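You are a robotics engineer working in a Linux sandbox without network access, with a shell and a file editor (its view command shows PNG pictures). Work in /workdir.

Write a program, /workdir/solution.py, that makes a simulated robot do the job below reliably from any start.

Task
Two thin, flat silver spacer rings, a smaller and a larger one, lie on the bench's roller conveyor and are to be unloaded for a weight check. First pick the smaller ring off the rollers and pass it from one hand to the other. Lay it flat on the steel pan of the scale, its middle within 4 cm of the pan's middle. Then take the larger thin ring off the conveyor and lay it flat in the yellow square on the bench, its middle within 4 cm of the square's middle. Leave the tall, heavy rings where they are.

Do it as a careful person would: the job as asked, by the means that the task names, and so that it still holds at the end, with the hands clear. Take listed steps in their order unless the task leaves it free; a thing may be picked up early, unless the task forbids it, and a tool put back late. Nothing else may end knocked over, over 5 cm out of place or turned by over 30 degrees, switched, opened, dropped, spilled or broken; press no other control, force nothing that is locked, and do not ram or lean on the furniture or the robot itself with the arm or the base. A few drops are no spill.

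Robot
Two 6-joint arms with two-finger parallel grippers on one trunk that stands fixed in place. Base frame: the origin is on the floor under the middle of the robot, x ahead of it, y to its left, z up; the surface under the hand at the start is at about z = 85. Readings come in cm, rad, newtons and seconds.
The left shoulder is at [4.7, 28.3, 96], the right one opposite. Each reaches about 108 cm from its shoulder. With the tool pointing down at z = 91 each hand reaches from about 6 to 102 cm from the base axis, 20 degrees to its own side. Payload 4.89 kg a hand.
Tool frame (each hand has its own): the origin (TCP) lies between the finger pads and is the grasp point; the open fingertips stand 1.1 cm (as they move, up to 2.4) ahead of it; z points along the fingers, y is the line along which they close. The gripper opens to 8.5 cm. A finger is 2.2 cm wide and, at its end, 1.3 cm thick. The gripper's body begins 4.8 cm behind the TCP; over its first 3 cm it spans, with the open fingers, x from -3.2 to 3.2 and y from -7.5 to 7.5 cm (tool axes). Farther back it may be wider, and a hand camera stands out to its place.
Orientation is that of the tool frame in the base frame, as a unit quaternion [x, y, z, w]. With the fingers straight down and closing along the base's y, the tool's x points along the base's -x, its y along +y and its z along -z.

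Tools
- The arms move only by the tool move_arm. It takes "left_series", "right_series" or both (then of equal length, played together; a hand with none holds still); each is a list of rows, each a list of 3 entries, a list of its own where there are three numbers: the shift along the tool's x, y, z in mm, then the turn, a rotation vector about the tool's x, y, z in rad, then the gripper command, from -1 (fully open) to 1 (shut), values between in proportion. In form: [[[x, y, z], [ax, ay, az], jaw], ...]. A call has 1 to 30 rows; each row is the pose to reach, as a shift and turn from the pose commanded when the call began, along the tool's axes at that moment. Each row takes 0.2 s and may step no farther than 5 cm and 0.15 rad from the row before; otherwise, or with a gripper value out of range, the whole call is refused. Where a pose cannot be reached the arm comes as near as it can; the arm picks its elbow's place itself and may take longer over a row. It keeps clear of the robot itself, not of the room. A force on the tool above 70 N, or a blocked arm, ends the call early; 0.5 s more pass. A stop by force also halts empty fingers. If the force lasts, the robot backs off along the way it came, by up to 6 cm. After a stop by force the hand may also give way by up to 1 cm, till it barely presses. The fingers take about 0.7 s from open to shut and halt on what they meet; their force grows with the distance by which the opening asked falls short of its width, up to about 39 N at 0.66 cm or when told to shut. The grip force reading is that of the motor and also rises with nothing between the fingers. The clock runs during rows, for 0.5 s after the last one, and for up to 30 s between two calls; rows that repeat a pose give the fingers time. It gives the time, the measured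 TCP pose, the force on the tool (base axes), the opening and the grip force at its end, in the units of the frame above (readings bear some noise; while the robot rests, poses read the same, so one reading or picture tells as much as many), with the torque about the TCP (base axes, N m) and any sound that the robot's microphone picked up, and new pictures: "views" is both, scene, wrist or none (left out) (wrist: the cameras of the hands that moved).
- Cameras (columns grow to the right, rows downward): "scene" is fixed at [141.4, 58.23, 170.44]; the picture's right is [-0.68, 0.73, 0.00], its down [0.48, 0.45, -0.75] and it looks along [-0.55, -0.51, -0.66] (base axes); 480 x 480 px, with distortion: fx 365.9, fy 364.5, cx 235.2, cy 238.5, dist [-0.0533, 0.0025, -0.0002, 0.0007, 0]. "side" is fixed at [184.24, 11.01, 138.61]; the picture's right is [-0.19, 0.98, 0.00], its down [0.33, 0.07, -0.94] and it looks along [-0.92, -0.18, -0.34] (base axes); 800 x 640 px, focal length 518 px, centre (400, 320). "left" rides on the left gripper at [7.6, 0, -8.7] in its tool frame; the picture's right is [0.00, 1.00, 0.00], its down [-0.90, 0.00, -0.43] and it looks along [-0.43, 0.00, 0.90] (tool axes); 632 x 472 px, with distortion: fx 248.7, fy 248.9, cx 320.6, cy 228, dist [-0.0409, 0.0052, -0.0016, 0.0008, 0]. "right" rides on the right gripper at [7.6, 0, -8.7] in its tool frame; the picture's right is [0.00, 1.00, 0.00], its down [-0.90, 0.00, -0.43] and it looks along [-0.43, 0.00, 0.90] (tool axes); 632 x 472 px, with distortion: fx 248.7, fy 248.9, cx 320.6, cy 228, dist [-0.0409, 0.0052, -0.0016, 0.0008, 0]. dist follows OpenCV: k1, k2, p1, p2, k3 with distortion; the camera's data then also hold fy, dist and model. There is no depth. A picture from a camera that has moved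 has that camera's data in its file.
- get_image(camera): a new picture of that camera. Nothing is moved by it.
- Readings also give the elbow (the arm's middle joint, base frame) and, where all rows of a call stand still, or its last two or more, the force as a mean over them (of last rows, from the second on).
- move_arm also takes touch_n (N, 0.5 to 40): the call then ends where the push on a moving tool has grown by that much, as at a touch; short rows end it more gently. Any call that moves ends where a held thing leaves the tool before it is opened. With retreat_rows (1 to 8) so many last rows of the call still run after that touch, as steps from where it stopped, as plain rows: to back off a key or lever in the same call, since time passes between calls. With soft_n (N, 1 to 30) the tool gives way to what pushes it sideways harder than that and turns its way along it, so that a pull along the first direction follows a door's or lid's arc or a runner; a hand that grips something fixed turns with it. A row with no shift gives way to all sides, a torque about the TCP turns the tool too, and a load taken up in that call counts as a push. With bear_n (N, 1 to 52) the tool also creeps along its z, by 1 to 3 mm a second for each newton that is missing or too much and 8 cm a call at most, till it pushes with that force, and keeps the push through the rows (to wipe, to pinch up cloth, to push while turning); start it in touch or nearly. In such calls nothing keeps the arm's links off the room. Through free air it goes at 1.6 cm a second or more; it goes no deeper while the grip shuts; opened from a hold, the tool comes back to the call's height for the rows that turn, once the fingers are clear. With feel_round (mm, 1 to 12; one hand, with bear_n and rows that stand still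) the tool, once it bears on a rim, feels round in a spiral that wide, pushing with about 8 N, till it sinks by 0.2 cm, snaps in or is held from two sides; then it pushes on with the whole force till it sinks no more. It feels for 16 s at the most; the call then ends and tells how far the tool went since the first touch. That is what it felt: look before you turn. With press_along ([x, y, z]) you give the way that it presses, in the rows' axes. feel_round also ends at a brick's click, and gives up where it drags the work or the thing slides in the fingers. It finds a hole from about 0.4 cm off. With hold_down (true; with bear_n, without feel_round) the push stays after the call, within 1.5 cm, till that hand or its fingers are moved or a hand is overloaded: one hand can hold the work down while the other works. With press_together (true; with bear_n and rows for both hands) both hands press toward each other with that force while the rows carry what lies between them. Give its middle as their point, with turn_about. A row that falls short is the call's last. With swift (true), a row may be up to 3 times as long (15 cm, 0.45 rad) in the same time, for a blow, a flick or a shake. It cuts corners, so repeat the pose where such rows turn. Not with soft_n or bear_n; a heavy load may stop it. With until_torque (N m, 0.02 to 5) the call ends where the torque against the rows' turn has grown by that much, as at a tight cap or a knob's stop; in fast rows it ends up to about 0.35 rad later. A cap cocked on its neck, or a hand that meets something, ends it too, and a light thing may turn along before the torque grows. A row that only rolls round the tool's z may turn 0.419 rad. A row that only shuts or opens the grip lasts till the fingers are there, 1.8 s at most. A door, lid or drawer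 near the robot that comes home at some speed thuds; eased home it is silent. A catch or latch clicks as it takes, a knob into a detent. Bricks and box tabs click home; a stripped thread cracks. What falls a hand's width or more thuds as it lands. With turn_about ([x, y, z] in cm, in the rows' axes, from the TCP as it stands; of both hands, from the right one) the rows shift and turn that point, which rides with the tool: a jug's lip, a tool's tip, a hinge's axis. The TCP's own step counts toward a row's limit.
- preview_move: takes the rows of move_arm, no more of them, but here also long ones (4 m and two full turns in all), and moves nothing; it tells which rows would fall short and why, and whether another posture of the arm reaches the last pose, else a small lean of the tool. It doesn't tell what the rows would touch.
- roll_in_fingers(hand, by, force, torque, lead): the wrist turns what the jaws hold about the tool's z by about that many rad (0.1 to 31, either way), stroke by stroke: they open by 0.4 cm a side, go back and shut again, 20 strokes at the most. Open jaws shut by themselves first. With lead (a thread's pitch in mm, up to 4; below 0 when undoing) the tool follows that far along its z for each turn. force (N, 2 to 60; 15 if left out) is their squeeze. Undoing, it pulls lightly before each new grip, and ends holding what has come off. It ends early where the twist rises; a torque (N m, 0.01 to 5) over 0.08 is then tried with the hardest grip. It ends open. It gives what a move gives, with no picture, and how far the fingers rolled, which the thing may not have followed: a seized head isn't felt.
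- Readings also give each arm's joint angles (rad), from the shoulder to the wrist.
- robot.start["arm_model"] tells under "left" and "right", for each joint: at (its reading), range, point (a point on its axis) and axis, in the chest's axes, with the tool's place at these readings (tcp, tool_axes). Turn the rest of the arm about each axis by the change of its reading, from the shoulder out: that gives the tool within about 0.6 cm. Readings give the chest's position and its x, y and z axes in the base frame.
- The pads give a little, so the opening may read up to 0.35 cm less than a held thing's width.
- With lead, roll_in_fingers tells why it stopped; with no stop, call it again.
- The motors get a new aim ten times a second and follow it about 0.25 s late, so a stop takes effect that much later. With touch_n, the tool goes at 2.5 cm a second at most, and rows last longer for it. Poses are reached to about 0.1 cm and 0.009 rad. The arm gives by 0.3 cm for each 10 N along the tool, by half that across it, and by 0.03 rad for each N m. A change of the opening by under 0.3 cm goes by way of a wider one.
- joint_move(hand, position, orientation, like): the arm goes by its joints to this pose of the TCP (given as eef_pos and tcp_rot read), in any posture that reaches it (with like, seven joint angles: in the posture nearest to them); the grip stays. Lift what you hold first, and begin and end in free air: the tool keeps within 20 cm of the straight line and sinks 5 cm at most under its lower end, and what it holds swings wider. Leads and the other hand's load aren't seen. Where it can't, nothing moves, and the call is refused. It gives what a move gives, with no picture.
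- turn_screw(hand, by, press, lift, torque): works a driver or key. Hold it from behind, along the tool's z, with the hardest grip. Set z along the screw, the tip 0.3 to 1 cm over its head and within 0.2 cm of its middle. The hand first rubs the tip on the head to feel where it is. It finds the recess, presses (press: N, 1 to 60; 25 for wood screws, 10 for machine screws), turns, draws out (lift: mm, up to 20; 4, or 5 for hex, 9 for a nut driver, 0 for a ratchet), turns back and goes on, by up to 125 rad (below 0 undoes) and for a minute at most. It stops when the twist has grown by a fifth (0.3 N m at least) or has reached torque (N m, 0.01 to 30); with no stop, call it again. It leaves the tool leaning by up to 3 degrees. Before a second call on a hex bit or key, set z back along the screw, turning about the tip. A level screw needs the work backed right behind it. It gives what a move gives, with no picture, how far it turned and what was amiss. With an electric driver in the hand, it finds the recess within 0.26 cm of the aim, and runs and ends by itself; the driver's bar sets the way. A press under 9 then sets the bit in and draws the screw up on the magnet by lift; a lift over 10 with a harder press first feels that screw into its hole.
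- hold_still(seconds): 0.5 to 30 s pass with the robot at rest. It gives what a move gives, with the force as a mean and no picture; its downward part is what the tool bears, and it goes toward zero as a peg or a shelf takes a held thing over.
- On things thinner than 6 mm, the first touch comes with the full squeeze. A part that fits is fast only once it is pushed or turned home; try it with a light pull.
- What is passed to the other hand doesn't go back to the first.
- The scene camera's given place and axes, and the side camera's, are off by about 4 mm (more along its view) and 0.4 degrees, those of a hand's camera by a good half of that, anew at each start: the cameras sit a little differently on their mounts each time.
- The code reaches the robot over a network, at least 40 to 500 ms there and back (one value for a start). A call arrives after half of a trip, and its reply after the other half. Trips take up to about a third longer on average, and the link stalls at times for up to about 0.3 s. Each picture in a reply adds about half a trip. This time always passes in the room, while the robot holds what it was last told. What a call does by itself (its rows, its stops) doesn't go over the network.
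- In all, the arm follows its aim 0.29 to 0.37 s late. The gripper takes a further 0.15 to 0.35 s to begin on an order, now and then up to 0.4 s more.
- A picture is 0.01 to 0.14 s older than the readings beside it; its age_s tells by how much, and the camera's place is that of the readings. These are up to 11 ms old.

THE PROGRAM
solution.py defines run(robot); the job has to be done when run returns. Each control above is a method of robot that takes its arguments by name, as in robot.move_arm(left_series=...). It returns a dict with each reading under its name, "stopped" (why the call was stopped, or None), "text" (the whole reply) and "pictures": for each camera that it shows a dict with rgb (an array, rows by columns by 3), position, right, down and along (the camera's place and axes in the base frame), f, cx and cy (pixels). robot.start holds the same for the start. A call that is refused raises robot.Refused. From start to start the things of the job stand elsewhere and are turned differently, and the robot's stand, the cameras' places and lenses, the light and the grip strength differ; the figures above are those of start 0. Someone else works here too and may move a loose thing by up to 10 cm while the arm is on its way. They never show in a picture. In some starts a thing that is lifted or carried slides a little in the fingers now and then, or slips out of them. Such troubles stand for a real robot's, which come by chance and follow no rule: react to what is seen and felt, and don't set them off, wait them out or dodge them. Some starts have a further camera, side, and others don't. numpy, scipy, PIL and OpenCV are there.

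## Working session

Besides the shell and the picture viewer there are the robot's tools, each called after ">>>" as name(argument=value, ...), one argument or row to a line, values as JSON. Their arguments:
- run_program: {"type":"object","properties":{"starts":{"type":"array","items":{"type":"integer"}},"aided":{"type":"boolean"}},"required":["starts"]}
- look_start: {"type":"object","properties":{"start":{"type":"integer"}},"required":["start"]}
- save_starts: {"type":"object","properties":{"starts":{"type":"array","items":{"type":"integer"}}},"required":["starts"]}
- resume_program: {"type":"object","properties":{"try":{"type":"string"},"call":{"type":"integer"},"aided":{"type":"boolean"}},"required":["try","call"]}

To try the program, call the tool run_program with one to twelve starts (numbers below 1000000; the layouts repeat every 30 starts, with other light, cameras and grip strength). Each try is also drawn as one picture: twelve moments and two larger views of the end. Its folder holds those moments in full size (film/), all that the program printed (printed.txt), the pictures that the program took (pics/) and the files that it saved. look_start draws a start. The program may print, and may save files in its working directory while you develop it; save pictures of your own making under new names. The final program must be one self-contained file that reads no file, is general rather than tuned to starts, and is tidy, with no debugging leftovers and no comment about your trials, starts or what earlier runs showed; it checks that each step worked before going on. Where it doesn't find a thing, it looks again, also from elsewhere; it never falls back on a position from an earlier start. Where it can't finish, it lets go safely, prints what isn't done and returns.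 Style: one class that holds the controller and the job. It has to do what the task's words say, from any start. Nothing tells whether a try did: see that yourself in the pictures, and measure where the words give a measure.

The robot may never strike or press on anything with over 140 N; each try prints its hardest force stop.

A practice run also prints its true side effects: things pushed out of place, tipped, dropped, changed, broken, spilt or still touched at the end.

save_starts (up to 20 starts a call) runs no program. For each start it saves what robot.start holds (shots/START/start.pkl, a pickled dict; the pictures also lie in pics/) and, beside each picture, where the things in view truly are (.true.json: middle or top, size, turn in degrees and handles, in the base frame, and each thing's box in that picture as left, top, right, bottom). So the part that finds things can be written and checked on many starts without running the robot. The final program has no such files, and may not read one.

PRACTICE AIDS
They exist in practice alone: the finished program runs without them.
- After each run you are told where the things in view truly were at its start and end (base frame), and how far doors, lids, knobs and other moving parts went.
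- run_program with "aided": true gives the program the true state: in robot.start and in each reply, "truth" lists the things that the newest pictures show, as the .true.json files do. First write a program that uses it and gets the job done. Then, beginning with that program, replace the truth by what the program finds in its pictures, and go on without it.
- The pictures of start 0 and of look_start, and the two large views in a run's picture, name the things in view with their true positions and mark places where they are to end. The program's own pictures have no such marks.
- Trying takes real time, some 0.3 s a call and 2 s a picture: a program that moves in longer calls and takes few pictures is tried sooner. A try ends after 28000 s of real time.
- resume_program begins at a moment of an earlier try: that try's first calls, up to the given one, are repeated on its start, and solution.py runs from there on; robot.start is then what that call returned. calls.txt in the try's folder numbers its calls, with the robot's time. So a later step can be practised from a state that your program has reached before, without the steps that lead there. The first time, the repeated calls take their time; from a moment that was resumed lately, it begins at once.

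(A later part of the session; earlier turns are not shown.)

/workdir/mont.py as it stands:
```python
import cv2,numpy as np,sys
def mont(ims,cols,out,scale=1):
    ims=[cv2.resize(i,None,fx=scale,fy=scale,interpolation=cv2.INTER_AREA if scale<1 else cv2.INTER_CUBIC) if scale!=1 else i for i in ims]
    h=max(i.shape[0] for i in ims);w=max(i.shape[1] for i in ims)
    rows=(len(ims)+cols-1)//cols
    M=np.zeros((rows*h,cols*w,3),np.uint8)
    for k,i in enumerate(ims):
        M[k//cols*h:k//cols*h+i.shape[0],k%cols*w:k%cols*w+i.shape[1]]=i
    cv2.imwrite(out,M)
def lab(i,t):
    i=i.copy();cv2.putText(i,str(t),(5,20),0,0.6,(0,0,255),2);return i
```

```bash
cd /workdir; cat > tab.py <<'E'
import json,pickle,glob
for s in range(30):
    d=pickle.load(open(f'shots/{s}/start.pkl','rb'))
    T={}
    for f in glob.glob(f'shots/{s}/pics/*.true.json'):
        for t in json.load(open(f))['things']: T[t['name']]=t
    g=lambda n:(T[n].get('centre') or T[n].get('top'), T[n].get('size'),T[n].get('yaw')) if n in T else None
    print(s,g('small spacer ring'),g('large spacer ring'),g('scale pan'),g('yellow square'))
    print('   ',d['left_eef_pos'],d['left_tcp_rot'],d['right_eef_pos'],d['right_tcp_rot'],list(d['pictures']),d['pictures']['scene']['position'],d['pictures']['side']['position'] if 'side' in d['pictures'] else None, d['pictures']['left']['f'],d['pictures']['left']['rgb'].shape,set(T)-{'small spacer ring','large spacer ring','scale pan','yellow square','track start button','track stop button','track direction switch'})
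E
python3 tab.py
```

```text
0 ([91.5, 29.0, 91.4], [12.0, 11.7, 0.8], -95.0) ([92.8, 45.8, 91.4], [14.4, 14.0, 0.8], -97.0) ([89.5, -53.5, 91.0], [32.0, 32.0], -90.0) ([84.0, -14.0, 85.0], [34.0, 34.0], -90.0)
    [50.49, 24.38, 115.72] [0.0, 1.0, 0.0, 0.0] [53.45, -16.96, 118.32] [0.0, 1.0, 0.0, 0.0] ['scene', 'right', 'left', 'side'] [141.4   58.23 170.44] [184.24  11.01 138.61] 248.7 (472, 632, 3) set()
1 ([89.9, 36.0, 91.4], [12.0, 11.7, 0.8], 176.0) ([77.6, 53.0, 91.4], [14.4, 14.0, 0.8], 44.0) ([84.5, -48.5, 91.0], [32.0, 32.0], -90.0) ([79.0, -9.0, 85.0], [34.0, 34.0], -90.0)
    [63.06, 38.61, 113.5] [0.0, 1.0, 0.0, 0.0] [51.93, -21.12, 117.77] [0.0, 1.0, 0.0, 0.0] ['scene', 'right', 'left', 'side'] [130.36 -85.52 157.02] [204.76  62.09 145.2 ] 248.7 (472, 632, 3) {'twenty-seventh bench conveyor roller', 'thirty-third bench conveyor roller', 'twenty-eighth bench conveyor roller', 'twenty-ninth bench conveyor roller', 'thirty-second bench conveyor roller', 'twenty-sixth bench conveyor roller', 'thirtieth bench conveyor roller', 'thirty-fourth bench conveyor roller', 'thirty-first bench conveyor roller'}
2 ([91.5, 30.1, 91.4], [12.0, 11.7, 0.8], -45.0) ([92.8, 51.8, 91.4], [14.4, 14.0, 0.8], -30.0) ([84.5, -48.5, 91.0], [32.0, 32.0], -90.0) ([79.0, -9.0, 85.0], [34.0, 34.0], -90.0)
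    [49.17, 26.91, 119.42] [0.0, 1.0, 0.0, 0.0] [53.74, -15.97, 117.33] [0.0, 1.0, 0.0, 0.0] ['scene', 'right', 'left', 'side'] [125.88 -60.6  186.36] [185.83  11.6  128.55] 248.7 (472, 632, 3) set()
3 ([86.5, 28.5, 91.4], [12.0, 11.7, 0.8], -131.0) ([72.5, 46.9, 91.4], [14.4, 14.0, 0.8], -104.0) ([79.5, -53.5, 91.0], [32.0, 32.0], -90.0) ([74.0, -14.0, 85.0], [34.0, 34.0], -90.0)
    [62.31, 32.7, 115.11] [0.0, 1.0, 0.0, 0.0] [52.79, -18.88, 119.86] [0.0, 1.0, 0.0, 0.0] ['scene', 'right', 'left', 'side'] [125.47 -62.95 185.14] [  1.08  75.39 134.99] 248.7 (472, 632, 3) {'twenty-seventh bench conveyor roller', 'thirty-third bench conveyor roller', 'twenty-eighth bench conveyor roller', 'twenty-ninth bench conveyor roller', 'thirty-second bench conveyor roller', 'twenty-sixth bench conveyor roller', 'thirtieth bench conveyor roller', 'thirty-fourth bench conveyor roller', 'thirty-first bench conveyor roller'}
4 ([83.6, 28.4, 91.4], [12.0, 11.7, 0.8], 85.0) ([85.0, 48.0, 91.4], [14.4, 14.0, 0.8], -48.0) ([84.5, -48.5, 91.0], [32.0, 32.0], -90.0) ([79.0, -9.0, 85.0], [34.0, 34.0], -90.0)
    [61.25, 26.8, 112.68] [0.0, 1.0, 0.0, 0.0] [53.92, -15.3, 115.21] [0.0, 1.0, 0.0, 0.0] ['scene', 'right', 'left', 'side'] [140.44  10.96 193.92] [181.72 -28.81 132.54] 248.7 (472, 632, 3) {'thirty-third bench conveyor roller', 'twenty-eighth bench conveyor roller', 'twenty-ninth bench conveyor roller', 'thirty-second bench conveyor roller', 'track power switch', 'thirtieth bench conveyor roller', 'thirty-fourth bench conveyor roller', 'track emergency switch', 'thirty-first bench conveyor roller'}
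5 ([93.5, 33.3, 91.4], [12.0, 11.7, 0.8], 104.0) ([92.8, 52.8, 91.4], [14.4, 14.0, 0.8], 116.0) ([84.5, -48.5, 91.0], [32.0, 32.0], -90.0) ([79.0, -9.0, 85.0], [34.0, 34.0], -90.0)
    [55.01, 22.72, 118.7] [0.0, 1.0, 0.0, 0.0] [59.6, -21.35, 112.01] [0.0, 1.0, 0.0, 0.0] ['scene', 'right', 'left', 'side'] [123.48 -87.63 160.41] [189.09  13.58 120.4 ] 248.7 (472, 632, 3) {'bench scale', 'thirty-third bench conveyor roller', 'thirty-second bench conveyor roller', 'track power switch', 'thirty-fourth bench conveyor roller', 'thirty-first bench conveyor roller', 'tare button'}
6 ([75.3, 23.5, 91.4], [12.0, 11.7, 0.8], -162.0) ([80.0, 47.5, 91.4], [14.4, 14.0, 0.8], 13.0) ([84.5, -53.5, 91.0], [32.0, 32.0], -90.0) ([79.0, -14.0, 85.0], [34.0, 34.0], -90.0)
    [57.23, 22.37, 116.59] [0.0, 1.0, 0.0, 0.0] [56.31, -19.1, 113.19] [0.0, 1.0, 0.0, 0.0] ['scene', 'right', 'left', 'side'] [121.39 -93.63 159.99] [178.92 -36.04 139.42] 248.7 (472, 632, 3) {'thirty-third bench conveyor roller', 'twenty-ninth bench conveyor roller', 'thirty-second bench conveyor roller', 'track power switch', 'thirtieth bench conveyor roller', 'thirty-fourth bench conveyor roller', 'thirty-first bench conveyor roller'}
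7 ([87.9, 29.4, 91.4], [12.0, 11.7, 0.8], 146.0) ([80.9, 50.4, 91.4], [14.4, 14.0, 0.8], -122.0) ([79.5, -48.5, 91.0], [32.0, 32.0], -90.0) ([74.0, -9.0, 85.0], [34.0, 34.0], -90.0)
    [52.99, 26.72, 113.06] [0.0, 1.0, 0.0, 0.0] [45.91, -11.93, 119.53] [0.0, 1.0, 0.0, 0.001] ['scene', 'right', 'left', 'side'] [152.33  12.36 180.27] [147.45 -80.5  131.15] 248.7 (472, 632, 3) {'thirty-third bench conveyor roller', 'twenty-eighth bench conveyor roller', 'twenty-ninth bench conveyor roller', 'thirty-second bench conveyor roller', 'track power switch', 'thirtieth bench conveyor roller', 'thirty-fourth bench conveyor roller', 'thirty-first bench conveyor roller'}
8 ([88.3, 32.2, 91.4], [12.0, 11.7, 0.8], -177.0) ([84.4, 51.7, 91.4], [14.4, 14.0, 0.8], -23.0) ([79.5, -48.5, 91.0], [32.0, 32.0], -90.0) ([74.0, -9.0, 85.0], [34.0, 34.0], -90.0)
    [55.95, 36.24, 116.29] [0.0, 1.0, 0.0, 0.0] [54.04, -14.89, 117.44] [0.0, 1.0, 0.0, 0.0] ['scene', 'right', 'left', 'side'] [140.62  -2.39 193.15] [170.99 -37.73 144.64] 248.7 (472, 632, 3) {'twenty-seventh bench conveyor roller', 'thirty-third bench conveyor roller', 'twenty-eighth bench conveyor roller', 'twenty-ninth bench conveyor roller', 'thirty-second bench conveyor roller', 'track power switch', 'thirtieth bench conveyor roller', 'thirty-fourth bench conveyor roller', 'thirty-first bench conveyor roller'}
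9 ([70.2, 46.0, 91.4], [12.0, 11.7, 0.8], -29.0) ([88.5, 53.1, 91.4], [14.4, 14.0, 0.8], 86.0) ([79.5, -48.5, 91.0], [32.0, 32.0], -90.0) ([74.0, -9.0, 85.0], [34.0, 34.0], -90.0)
    [50.27, 24.83, 117.26] [0.0, 1.0, 0.0, 0.0] [52.53, -19.51, 111.08] [0.0, 1.0, 0.001, 0.0] ['scene', 'right', 'left', 'side'] [162.57   7.39 169.06] [212.25 -23.75 141.91] 248.7 (472, 632, 3) {'bench scale', 'thirty-third bench conveyor roller', 'thirty-second bench conveyor roller', 'track power switch', 'thirtieth bench conveyor roller', 'thirty-fourth bench conveyor roller', 'thirty-first bench conveyor roller', 'tare button'}
10 ([74.7, 36.4, 91.4], [12.0, 11.7, 0.8], -92.0) ([93.1, 42.3, 91.4], [14.4, 14.0, 0.8], 86.0) ([84.5, -53.5, 91.0], [32.0, 32.0], -90.0) ([79.0, -14.0, 85.0], [34.0, 34.0], -90.0)
    [61.83, 34.6, 113.48] [0.0, 1.0, 0.0, 0.0] [53.46, -16.84, 116.17] [0.0, 1.0, 0.0, 0.0] ['scene', 'right', 'left', 'side'] [104.62 -91.47 172.17] [174.7  -43.37 138.75] 248.7 (472, 632, 3) {'twenty-seventh bench conveyor roller', 'thirty-third bench conveyor roller', 'twenty-eighth bench conveyor roller', 'twenty-ninth bench conveyor roller', 'thirty-second bench conveyor roller', 'twenty-sixth bench conveyor roller', 'thirtieth bench conveyor roller', 'thirty-fourth bench conveyor roller', 'thirty-first bench conveyor roller'}
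11 ([89.6, 33.6, 91.4], [12.0, 11.7, 0.8], 116.0) ([83.1, 56.8, 91.4], [14.4, 14.0, 0.8], 144.0) ([84.5, -43.5, 91.0], [32.0, 32.0], -90.0) ([79.0, -4.0, 85.0], [34.0, 34.0], -90.0)
    [56.68, 33.21, 112.0] [0.0, 1.0, 0.0, 0.0] [55.04, -10.52, 114.14] [0.0, 1.0, 0.0, 0.0] ['scene', 'right', 'left', 'side'] [173.62   6.66 162.65] [  6.86  89.23 125.79] 248.7 (472, 632, 3) {'thirty-third bench conveyor roller', 'twenty-eighth bench conveyor roller', 'twenty-ninth bench conveyor roller', 'thirty-second bench conveyor roller', 'track power switch', 'thirtieth bench conveyor roller', 'thirty-fourth bench conveyor roller', 'thirty-first bench conveyor roller'}
12 ([78.0, 25.8, 91.4], [12.0, 11.7, 0.8], 169.0) ([81.9, 48.0, 91.4], [14.4, 14.0, 0.8], -141.0) ([79.5, -53.5, 91.0], [32.0, 32.0], -90.0) ([74.0, -14.0, 85.0], [34.0, 34.0], -90.0)
    [50.78, 23.74, 110.6] [0.0, 1.0, 0.0, 0.0] [51.03, -23.22, 111.38] [0.0, 1.0, 0.001, 0.0] ['scene', 'right', 'left', 'side'] [151.23  34.92 174.09] [179.03 -11.93 141.81] 248.7 (472, 632, 3) {'thirty-third bench conveyor roller', 'twenty-eighth bench conveyor roller', 'twenty-ninth bench conveyor roller', 'thirty-second bench conveyor roller', 'track power switch', 'thirtieth bench conveyor roller', 'thirty-fourth bench conveyor roller', 'thirty-first bench conveyor roller', 'tare button'}
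13 ([89.3, 35.5, 91.4], [12.0, 11.7, 0.8], 63.0) ([85.4, 57.7, 91.4], [14.4, 14.0, 0.8], -100.0) ([84.5, -43.5, 91.0], [32.0, 32.0], -90.0) ([79.0, -4.0, 85.0], [34.0, 34.0], -90.0)
    [35.66, 65.75, 114.23] [0.0, 1.0, 0.0, 0.0] [44.88, -15.39, 120.22] [0.0, 1.0, 0.0, 0.001] ['scene', 'right', 'left', 'side'] [165.72  27.12 162.11] [  9.36 102.54 119.56] 248.7 (472, 632, 3) set()
14 ([89.2, 24.5, 91.4], [12.0, 11.7, 0.8], -19.0) ([82.3, 42.1, 91.4], [14.4, 14.0, 0.8], -7.0) ([84.5, -53.5, 91.0], [32.0, 32.0], -90.0) ([79.0, -14.0, 85.0], [34.0, 34.0], -90.0)
    [52.0, 20.91, 116.04] [0.0, 1.0, 0.0, 0.0] [57.08, -24.73, 117.69] [0.0, 1.0, 0.0, 0.0] ['scene', 'right', 'left', 'side'] [131.33 -93.16 208.9 ] [167.96 -66.93 126.17] 248.7 (472, 632, 3) {'thirty-third bench conveyor roller', 'thirty-second bench conveyor roller', 'track power switch', 'thirtieth bench conveyor roller', 'thirty-fourth bench conveyor roller', 'thirty-first bench conveyor roller'}
15 ([89.0, 33.6, 91.4], [12.0, 11.7, 0.8], -70.0) ([79.6, 57.5, 91.4], [14.4, 14.0, 0.8], -78.0) ([84.5, -43.5, 91.0], [32.0, 32.0], -90.0) ([79.0, -4.0, 85.0], [34.0, 34.0], -90.0)
    [50.32, 33.6, 117.19] [0.0, 1.0, 0.0, 0.0] [52.77, -18.88, 115.87] [0.0, 1.0, 0.0, 0.0] ['scene', 'right', 'left', 'side'] [158.33  42.18 170.25] [186.78  10.35 124.1 ] 248.7 (472, 632, 3) {'thirty-third bench conveyor roller', 'thirty-second bench conveyor roller', 'thirty-first bench conveyor roller', 'thirty-fourth bench conveyor roller', 'tare button'}
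16 ([80.8, 30.5, 91.4], [12.0, 11.7, 0.8], 129.0) ([79.2, 53.0, 91.4], [14.4, 14.0, 0.8], -35.0) ([79.5, -48.5, 91.0], [32.0, 32.0], -90.0) ([74.0, -9.0, 85.0], [34.0, 34.0], -90.0)
    [52.9, 32.49, 113.15] [0.0, 1.0, 0.0, 0.0] [52.13, -20.54, 113.01] [0.0, 1.0, 0.001, 0.001] ['scene', 'right', 'left', 'side'] [153.81  21.78 179.02] [  4.25  83.13 138.44] 248.7 (472, 632, 3) {'twenty-seventh bench conveyor roller', 'thirty-third bench conveyor roller', 'twenty-eighth bench conveyor roller', 'twenty-ninth bench conveyor roller', 'thirty-second bench conveyor roller', 'track power switch', 'thirtieth bench conveyor roller', 'thirty-fourth bench conveyor roller', 'thirty-first bench conveyor roller'}
17 ([75.0, 58.4, 91.4], [12.0, 11.7, 0.8], -126.0) ([93.3, 56.2, 91.4], [14.4, 14.0, 0.8], -92.0) ([84.5, -43.5, 91.0], [32.0, 32.0], -90.0) ([79.0, -4.0, 85.0], [34.0, 34.0], -90.0)
    [45.17, 33.18, 119.44] [0.0, 1.0, 0.0, 0.0] [46.42, -9.65, 119.77] [0.0, 1.0, 0.0, 0.0] ['scene', 'right', 'left', 'side'] [158.04  15.82 179.16] [  8.38 -89.58 121.82] 248.7 (472, 632, 3) set()
18 ([88.4, 33.1, 91.4], [12.0, 11.7, 0.8], 105.0) ([76.7, 57.6, 91.4], [14.4, 14.0, 0.8], -106.0) ([79.5, -43.5, 91.0], [32.0, 32.0], -90.0) ([74.0, -4.0, 85.0], [34.0, 34.0], -90.0)
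    [35.27, 65.8, 110.9] [0.0, 1.0, 0.0, 0.0] [53.72, -15.97, 110.38] [0.0, 1.0, 0.001, 0.0] ['scene', 'right', 'left', 'side'] [160.4   29.9  163.75] [ 86.83 110.16 142.56] 248.7 (472, 632, 3) {'tare button', 'bench scale'}
19 ([83.2, 28.5, 91.4], [12.0, 11.7, 0.8], 97.0) ([81.9, 53.1, 91.4], [14.4, 14.0, 0.8], 116.0) ([79.5, -48.5, 91.0], [32.0, 32.0], -90.0) ([74.0, -9.0, 85.0], [34.0, 34.0], -90.0)
    [57.94, 36.66, 112.74] [0.0, 1.0, 0.0, 0.0] [46.12, -11.1, 116.52] [0.0, 1.0, 0.0, 0.0] ['scene', 'right', 'left', 'side'] [139.49 -47.99 181.52] [-27.74 103.78 143.19] 248.7 (472, 632, 3) {'twenty-seventh bench conveyor roller', 'thirty-third bench conveyor roller', 'twenty-eighth bench conveyor roller', 'twenty-ninth bench conveyor roller', 'thirty-second bench conveyor roller', 'track power switch', 'thirtieth bench conveyor roller', 'thirty-fourth bench conveyor roller', 'thirty-first bench conveyor roller'}
20 ([92.6, 38.8, 91.4], [12.0, 11.7, 0.8], 62.0) ([75.0, 53.1, 91.4], [14.4, 14.0, 0.8], 83.0) ([84.5, -48.5, 91.0], [32.0, 32.0], -90.0) ([79.0, -9.0, 85.0], [34.0, 34.0], -90.0)
    [59.08, 29.78, 114.93] [0.0, 1.0, 0.0, 0.0] [46.49, -9.37, 118.69] [0.0, 1.0, 0.0, 0.0] ['scene', 'right', 'left', 'side'] [ 72.33  69.57 192.72] [171.04  45.55 139.8 ] 248.7 (472, 632, 3) {'twenty-seventh bench conveyor roller', 'thirty-third bench conveyor roller', 'twenty-eighth bench conveyor roller', 'twenty-ninth bench conveyor roller', 'thirty-second bench conveyor roller', 'track power switch', 'thirtieth bench conveyor roller', 'thirty-fourth bench conveyor roller', 'thirty-first bench conveyor roller'}
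21 ([74.2, 29.4, 91.4], [12.0, 11.7, 0.8], 61.0) ([93.3, 43.3, 91.4], [14.4, 14.0, 0.8], -10.0) ([84.5, -48.5, 91.0], [32.0, 32.0], -90.0) ([79.0, -9.0, 85.0], [34.0, 34.0], -90.0)
    [55.27, 25.61, 114.14] [0.0, 1.0, 0.0, 0.0] [60.7, -21.77, 112.28] [0.0, 1.0, 0.0, 0.0] ['scene', 'right', 'left', 'side'] [132.06 -79.86 161.02] [157.23  50.84 147.38] 248.7 (472, 632, 3) {'bench scale', 'thirty-third bench conveyor roller', 'twenty-ninth bench conveyor roller', 'thirty-second bench conveyor roller', 'track power switch', 'thirtieth bench conveyor roller', 'thirty-fourth bench conveyor roller', 'thirty-first bench conveyor roller', 'tare button'}
22 ([92.1, 33.6, 91.4], [12.0, 11.7, 0.8], 169.0) ([88.5, 56.4, 91.4], [14.4, 14.0, 0.8], -101.0) ([89.5, -43.5, 91.0], [32.0, 32.0], -90.0) ([84.0, -4.0, 85.0], [34.0, 34.0], -90.0)
    [35.73, 65.34, 113.33] [0.0, 1.0, 0.0, 0.0] [59.53, -17.93, 113.17] [0.0, 1.0, 0.0, 0.0] ['scene', 'right', 'left', 'side'] [146.34 -57.69 169.34] [112.93 108.9  130.7 ] 248.7 (472, 632, 3) {'tool drawer', 'tare button'}
23 ([77.7, 28.8, 91.4], [12.0, 11.7, 0.8], -115.0) ([83.7, 48.0, 91.4], [14.4, 14.0, 0.8], 127.0) ([84.5, -48.5, 91.0], [32.0, 32.0], -90.0) ([79.0, -9.0, 85.0], [34.0, 34.0], -90.0)
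    [49.74, 25.85, 117.72] [0.0, 1.0, 0.0, 0.0] [52.48, -19.66, 113.21] [0.0, 1.0, 0.0, 0.0] ['scene', 'right', 'left', 'side'] [ 88.52  93.75 158.07] [179.47 -25.58 138.13] 248.7 (472, 632, 3) {'thirty-third bench conveyor roller', 'tool drawer', 'thirty-fourth bench conveyor roller'}
24 ([69.3, 29.9, 91.4], [12.0, 11.7, 0.8], 27.0) ([76.9, 51.5, 91.4], [14.4, 14.0, 0.8], 75.0) ([79.5, -48.5, 91.0], [32.0, 32.0], -90.0) ([74.0, -9.0, 85.0], [34.0, 34.0], -90.0)
    [55.57, 24.79, 112.57] [0.0, 1.0, 0.0, 0.0] [56.62, -23.46, 117.03] [0.0, 1.0, 0.0, 0.0] ['scene', 'right', 'left', 'side'] [112.6  -57.38 192.52] [ 164.08 -111.45  137.86] 248.7 (472, 632, 3) {'thirty-third bench conveyor roller', 'twenty-eighth bench conveyor roller', 'twenty-ninth bench conveyor roller', 'thirty-second bench conveyor roller', 'track power switch', 'thirtieth bench conveyor roller', 'thirty-fourth bench conveyor roller', 'track emergency switch', 'thirty-first bench conveyor roller'}
25 ([74.7, 32.3, 91.4], [12.0, 11.7, 0.8], -15.0) ([78.7, 53.4, 91.4], [14.4, 14.0, 0.8], 177.0) ([84.5, -48.5, 91.0], [32.0, 32.0], -90.0) ([79.0, -9.0, 85.0], [34.0, 34.0], -90.0)
    [56.18, 26.86, 119.43] [0.0, 1.0, 0.0, 0.0] [53.7, -16.03, 114.32] [0.0, 1.0, 0.0, 0.0] ['scene', 'right', 'left', 'side'] [142.52  11.91 193.58] [179.31  28.26 136.91] 248.7 (472, 632, 3) {'thirty-third bench conveyor roller', 'thirty-second bench conveyor roller', 'track power switch', 'thirtieth bench conveyor roller', 'thirty-fourth bench conveyor roller', 'thirty-first bench conveyor roller'}
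26 ([75.5, 23.6, 91.4], [12.0, 11.7, 0.8], -4.0) ([77.1, 48.0, 91.4], [14.4, 14.0, 0.8], 61.0) ([84.5, -53.5, 91.0], [32.0, 32.0], -90.0) ([79.0, -14.0, 85.0], [34.0, 34.0], -90.0)
    [50.87, 23.58, 120.2] [0.0, 1.0, 0.0, 0.0] [51.83, -21.35, 119.25] [0.0, 1.0, 0.0, 0.0] ['scene', 'right', 'left', 'side'] [132.93 -56.64 187.96] [ 94.15 103.34 131.06] 248.7 (472, 632, 3) set()
27 ([98.4, 32.6, 91.4], [12.0, 11.7, 0.8], -114.0) ([87.6, 52.3, 91.4], [14.4, 14.0, 0.8], 84.0) ([89.5, -48.5, 91.0], [32.0, 32.0], -90.0) ([84.0, -9.0, 85.0], [34.0, 34.0], -90.0)
    [57.35, 34.74, 119.33] [0.0, 1.0, 0.0, 0.0] [52.89, -18.44, 112.29] [0.0, 1.0, 0.001, 0.001] ['scene', 'right', 'left', 'side'] [160.39 -24.83 179.4 ] [ 109.51 -106.35  136.59] 248.7 (472, 632, 3) {'thirty-third bench conveyor roller', 'thirty-second bench conveyor roller', 'thirtieth bench conveyor roller', 'tool drawer', 'thirty-first bench conveyor roller', 'thirty-fourth bench conveyor roller'}
28 ([82.7, 24.1, 91.4], [12.0, 11.7, 0.8], -39.0) ([84.6, 47.5, 91.4], [14.4, 14.0, 0.8], -80.0) ([84.5, -53.5, 91.0], [32.0, 32.0], -90.0) ([79.0, -14.0, 85.0], [34.0, 34.0], -90.0)
    [50.72, 23.9, 116.31] [0.0, 1.0, 0.0, 0.0] [52.31, -20.15, 116.96] [0.0, 1.0, 0.0, 0.0] ['scene', 'right', 'left', 'side'] [136.27  67.15 164.07] [149.43 -80.94 147.02] 248.7 (472, 632, 3) {'thirty-third bench conveyor roller', 'thirty-first bench conveyor roller', 'thirty-fourth bench conveyor roller', 'thirty-second bench conveyor roller'}
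29 ([94.8, 29.9, 91.4], [12.0, 11.7, 0.8], 93.0) ([87.1, 51.8, 91.4], [14.4, 14.0, 0.8], -106.0) ([89.5, -48.5, 91.0], [32.0, 32.0], -90.0) ([84.0, -9.0, 85.0], [34.0, 34.0], -90.0)
    [37.15, 63.74, 114.15] [0.0, 1.0, 0.0, 0.0] [52.87, -18.62, 112.85] [0.0, 1.0, 0.0, 0.0] ['scene', 'right', 'left', 'side'] [104.66 -63.5  197.85] [177.85  32.51 143.53] 248.7 (472, 632, 3) {'tool drawer'}
```

```bash
cd /workdir; python3 -c "
from mont import *
mont([lab(cv2.imread(f'shots/{s}/pics/000_left.png'),s) for s in (1,3,4,9,13,24)],3,f'v/left0.png')
mont([lab(cv2.imread(f'shots/{s}/pics/000_side.png'),s) for s in (18,22,26,27)],2,f'v/side0.png')
mont([lab(cv2.imread(f'shots/{s}/pics/000_scene.png'),s) for s in range(20,30)],4,f'v/scene2.png')
"
```

```text
(no output)
```

View /workdir/v/left0.png

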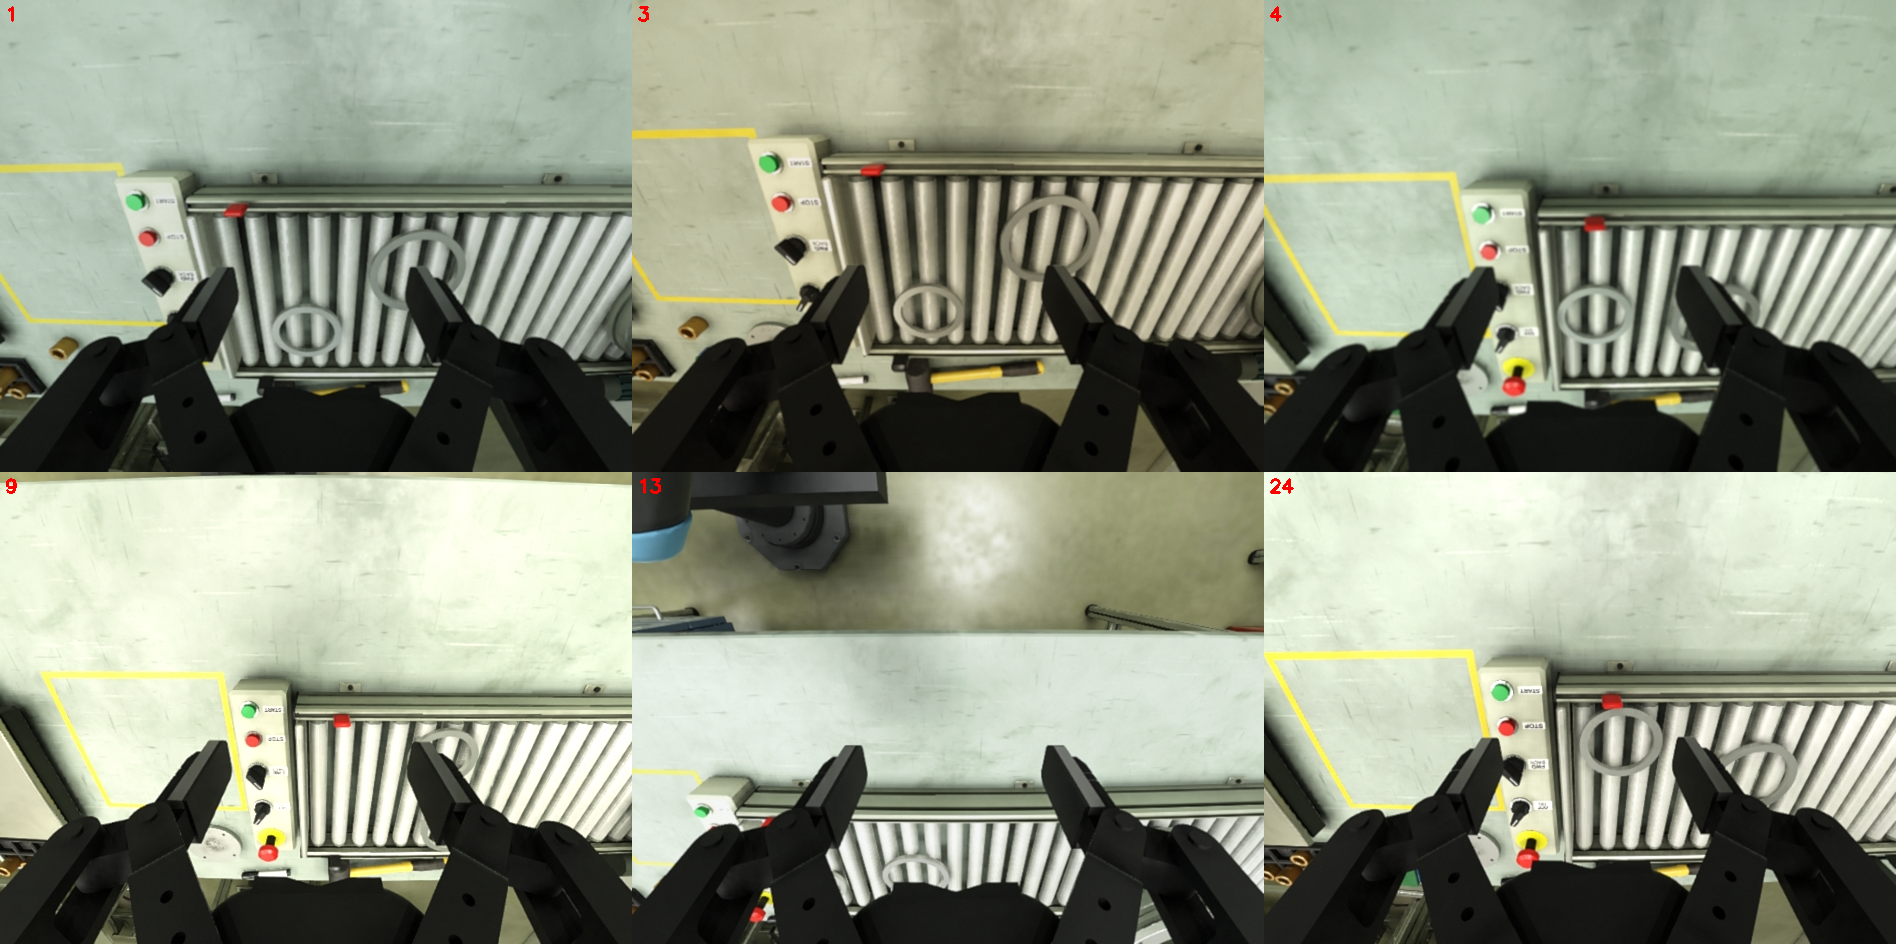

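View /workdir/v/side0.png

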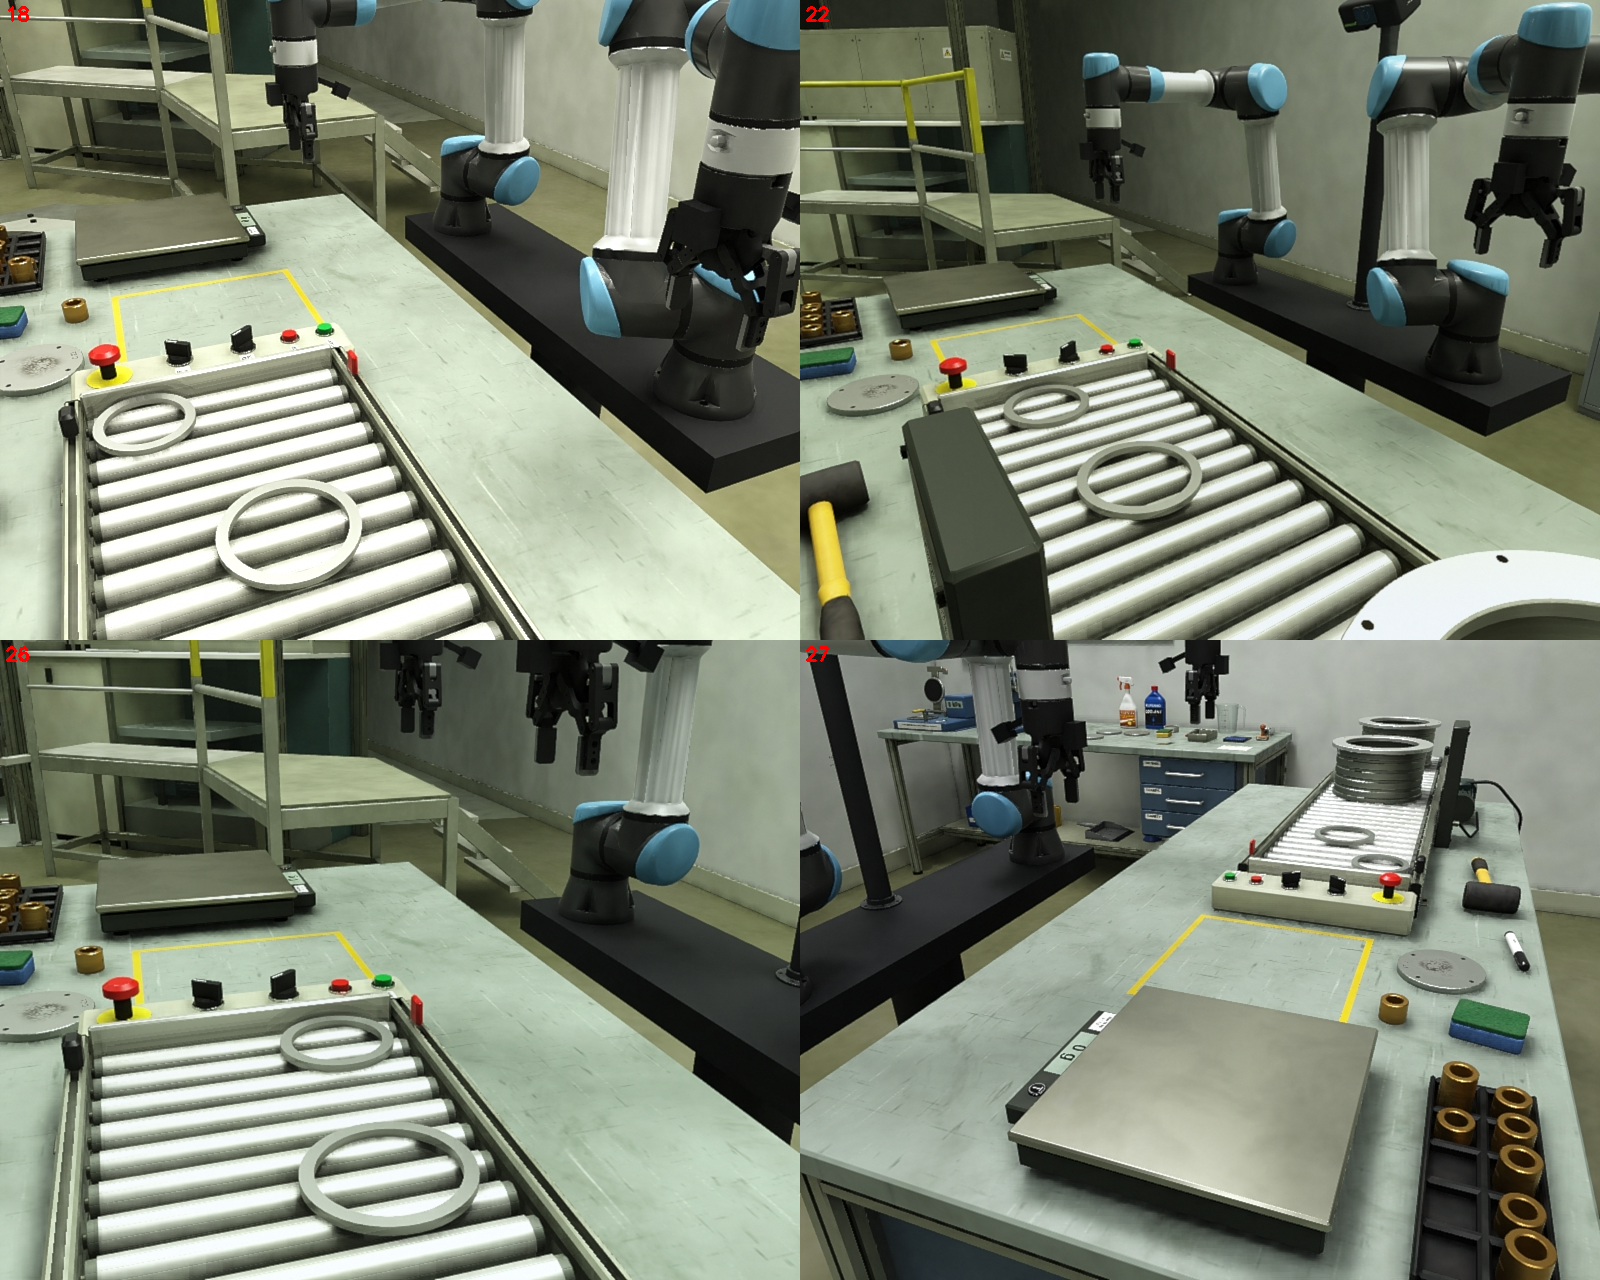

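View /workdir/v/scene2.png

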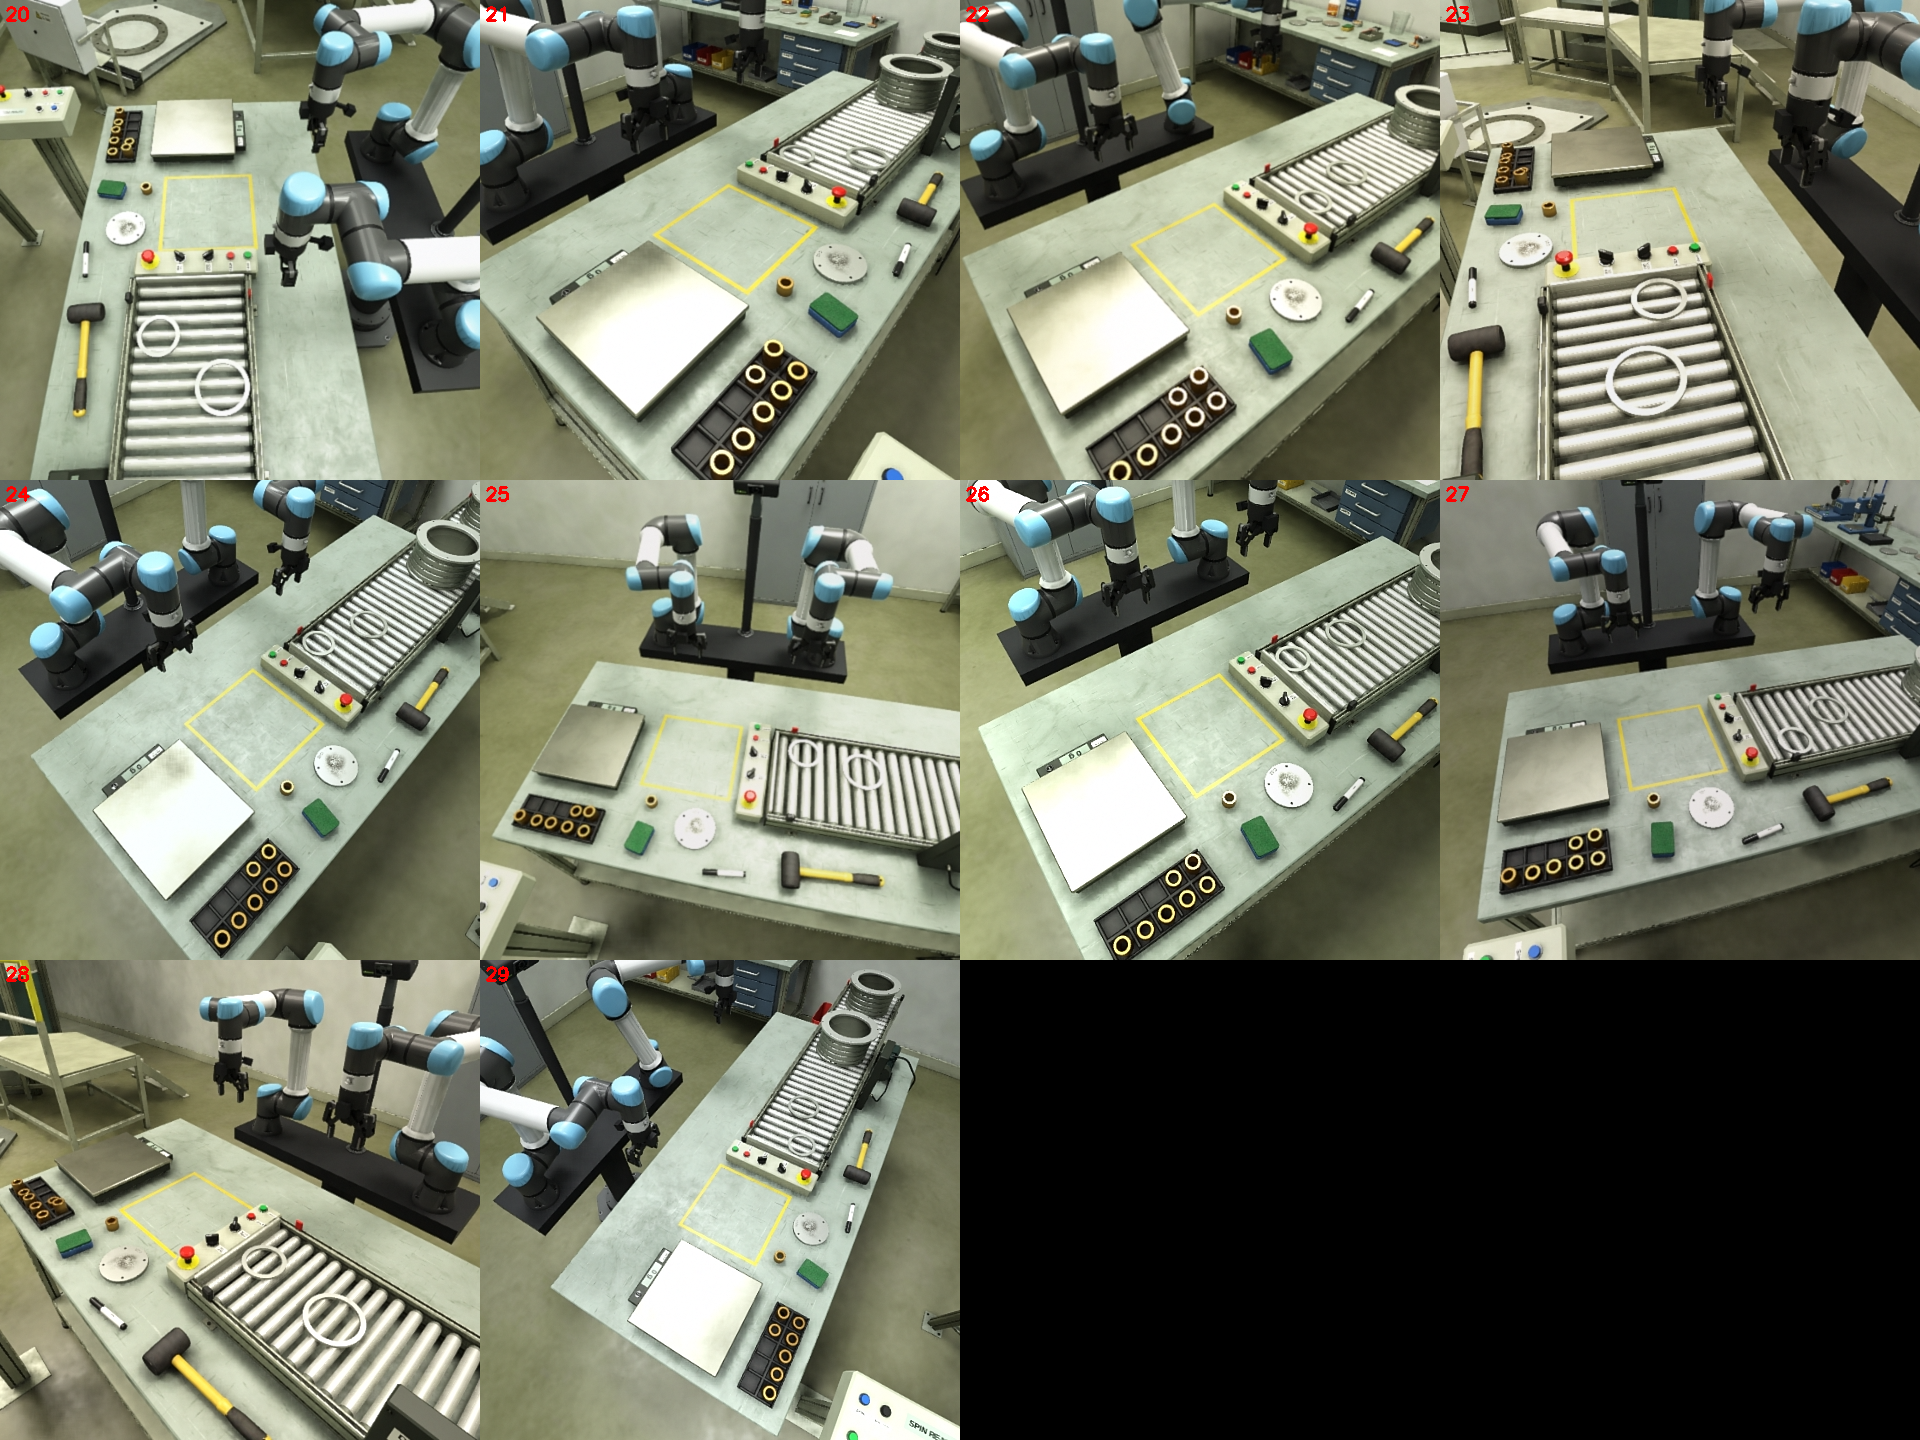

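```bash
cd /workdir; cat > dev.py <<'E'
import numpy as np, pickle, cv2
from scipy.spatial.transform import Rotation as Rot
DOWN=np.diag([-1.,1,-1])
def ori(yaw=0,pitch=0,roll=0):
    # pitch>0: fingers point forward (about closing axis); roll about tool x
    return Rot.from_euler('z',yaw,degrees=True).as_matrix()@Rot.from_euler('y',-pitch,degrees=True).as_matrix()@Rot.from_euler('x',roll,degrees=True).as_matrix()@DOWN
def jaw(gap): return float(np.clip(1-2*gap/8.5,-1,1))
class Dev:
    def __init__(s,robot):
        s.r=robot; s.last=robot.start; s.jaw={h:(-1. if robot.start[h+'_finger_gap']>8 else 1. if robot.start[h+'_finger_force']>10 else jaw(robot.start[h+'_finger_gap'])) for h in('left','right')}; s.n=0
    def pose(s,h):
        return np.array(s.last[h+'_eef_pos'],float),Rot.from_quat(s.last[h+'_tcp_rot']).as_matrix()
    def rows(s,h,p,R,j,step=3.5,ang=.12,n=None):
        p0,R0=s.pose(h); d=R0.T@(np.array(p)-p0); w=Rot.from_matrix(R0.T@R).as_rotvec()
        n=n or max(1,int(np.ceil(max(np.linalg.norm(d)/step,np.linalg.norm(w)/ang))))
        return [[(d*10*k/n).tolist(),(w*k/n).tolist(),j] for k in range(1,n+1)]
    def go(s,h,p=None,R=None,j=None,step=3.5,hold=0,tag='',**kw):
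        p0,R0=s.pose(h); p=p0 if p is None else np.array(p,float); R=R0 if R is None else R
        if j is not None: s.jaw[h]=j
        rows=s.rows(h,p,R,s.jaw[h],step); rows+= [rows[-1]]*hold
        s.last=s.r.move_arm(**{h+'_series':rows[:30]},**kw); s.show(h,tag)
        s.save(tag)
        return s.last
    def prev(s,h,p,R):
        t=s.r.preview_move(**{h+'_series':s.rows(h,p,R,s.jaw[h])[:30]})
        print('PREV',h,p,t['text'])
    def show(s,h,tag=''):
        L=s.last; print(tag,h,'t',L['clock'],L[h+'_eef_pos'],L[h+'_tcp_rot'],'F',L[h+'_wrist_force'],'M',L[h+'_moment'],'gap',L[h+'_finger_gap'],L[h+'_finger_force'],'stop',L['stopped'])
    def save(s,tag,rep=None):
        rep=rep or s.last
        if rep.get('pictures'):
            pickle.dump(rep,open(f'rep_{s.n:02d}_{tag}.pkl','wb')); s.n+=1
    def pic(s,cam,tag=''):
        r=s.r.get_image(camera=cam); s.save(tag+cam,r); return r
    def truth(s,name,rep=None):
        for t in (rep or s.last).get('truth',[]):
            if t['name']==name: return t
E
cat > solution.py <<'E'
import sys; sys.path.insert(0,'/workdir')
from dev import *
def run(robot):
    d=Dev(robot)
    print(type(robot.start['truth']), str(robot.start['truth'])[:300])
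    c=np.array(d.truth('small spacer ring')['centre'])
    # fingertip geometry on the bench
    for g in (0,3,5):
        d.go('right',[55,-17,90],ori(),jaw(g),hold=4)
        d.go('right',[55,-17,85.5],step=.5,touch_n=3,tag=f'touch{g}')
        if g==0: print(d.last['text'])
        d.go('right',[55,-17,90])
    d.go('right',[65,-25,118],ori(0,10),-1,views='wrist',tag='rsurvey')
    d.go('left',[72,42,118],ori(0,15),views='wrist',tag='survey')
    print(d.last['text'])
    g=c+[0,5.4,0]
    d.go('left',g+[-3,0,14],ori(0,15),views='wrist',tag='near')
    R=ori(0,15)
    tip=np.array([g[0],g[1],91.45])
    tcp=tip-2.4*R[:,2]
    d.go('left',tcp+[0,0,4],R,jaw(4),hold=3,views='wrist',tag='above')
    d.go('left',tcp,R,step=.6,touch_n=4,tag='down')
    d.go('left',j=1,hold=3,views='wrist',tag='shut')
    d.go('left',tcp+[0,0,6],R,step=1,hold=4,views='both',tag='lift')
    print(d.last['text']); print(d.truth('small spacer ring'))
    d.go('left',[62,12,104],R,step=2,hold=4,views='both',tag='mid')
    print(d.truth('small spacer ring'))
    d.pic('side')
    d.last=robot.hold_still(seconds=5); d.show('left')
    r=d.pic('left'); print(d.truth('small spacer ring',r))
E
```

```text
(no output)
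```

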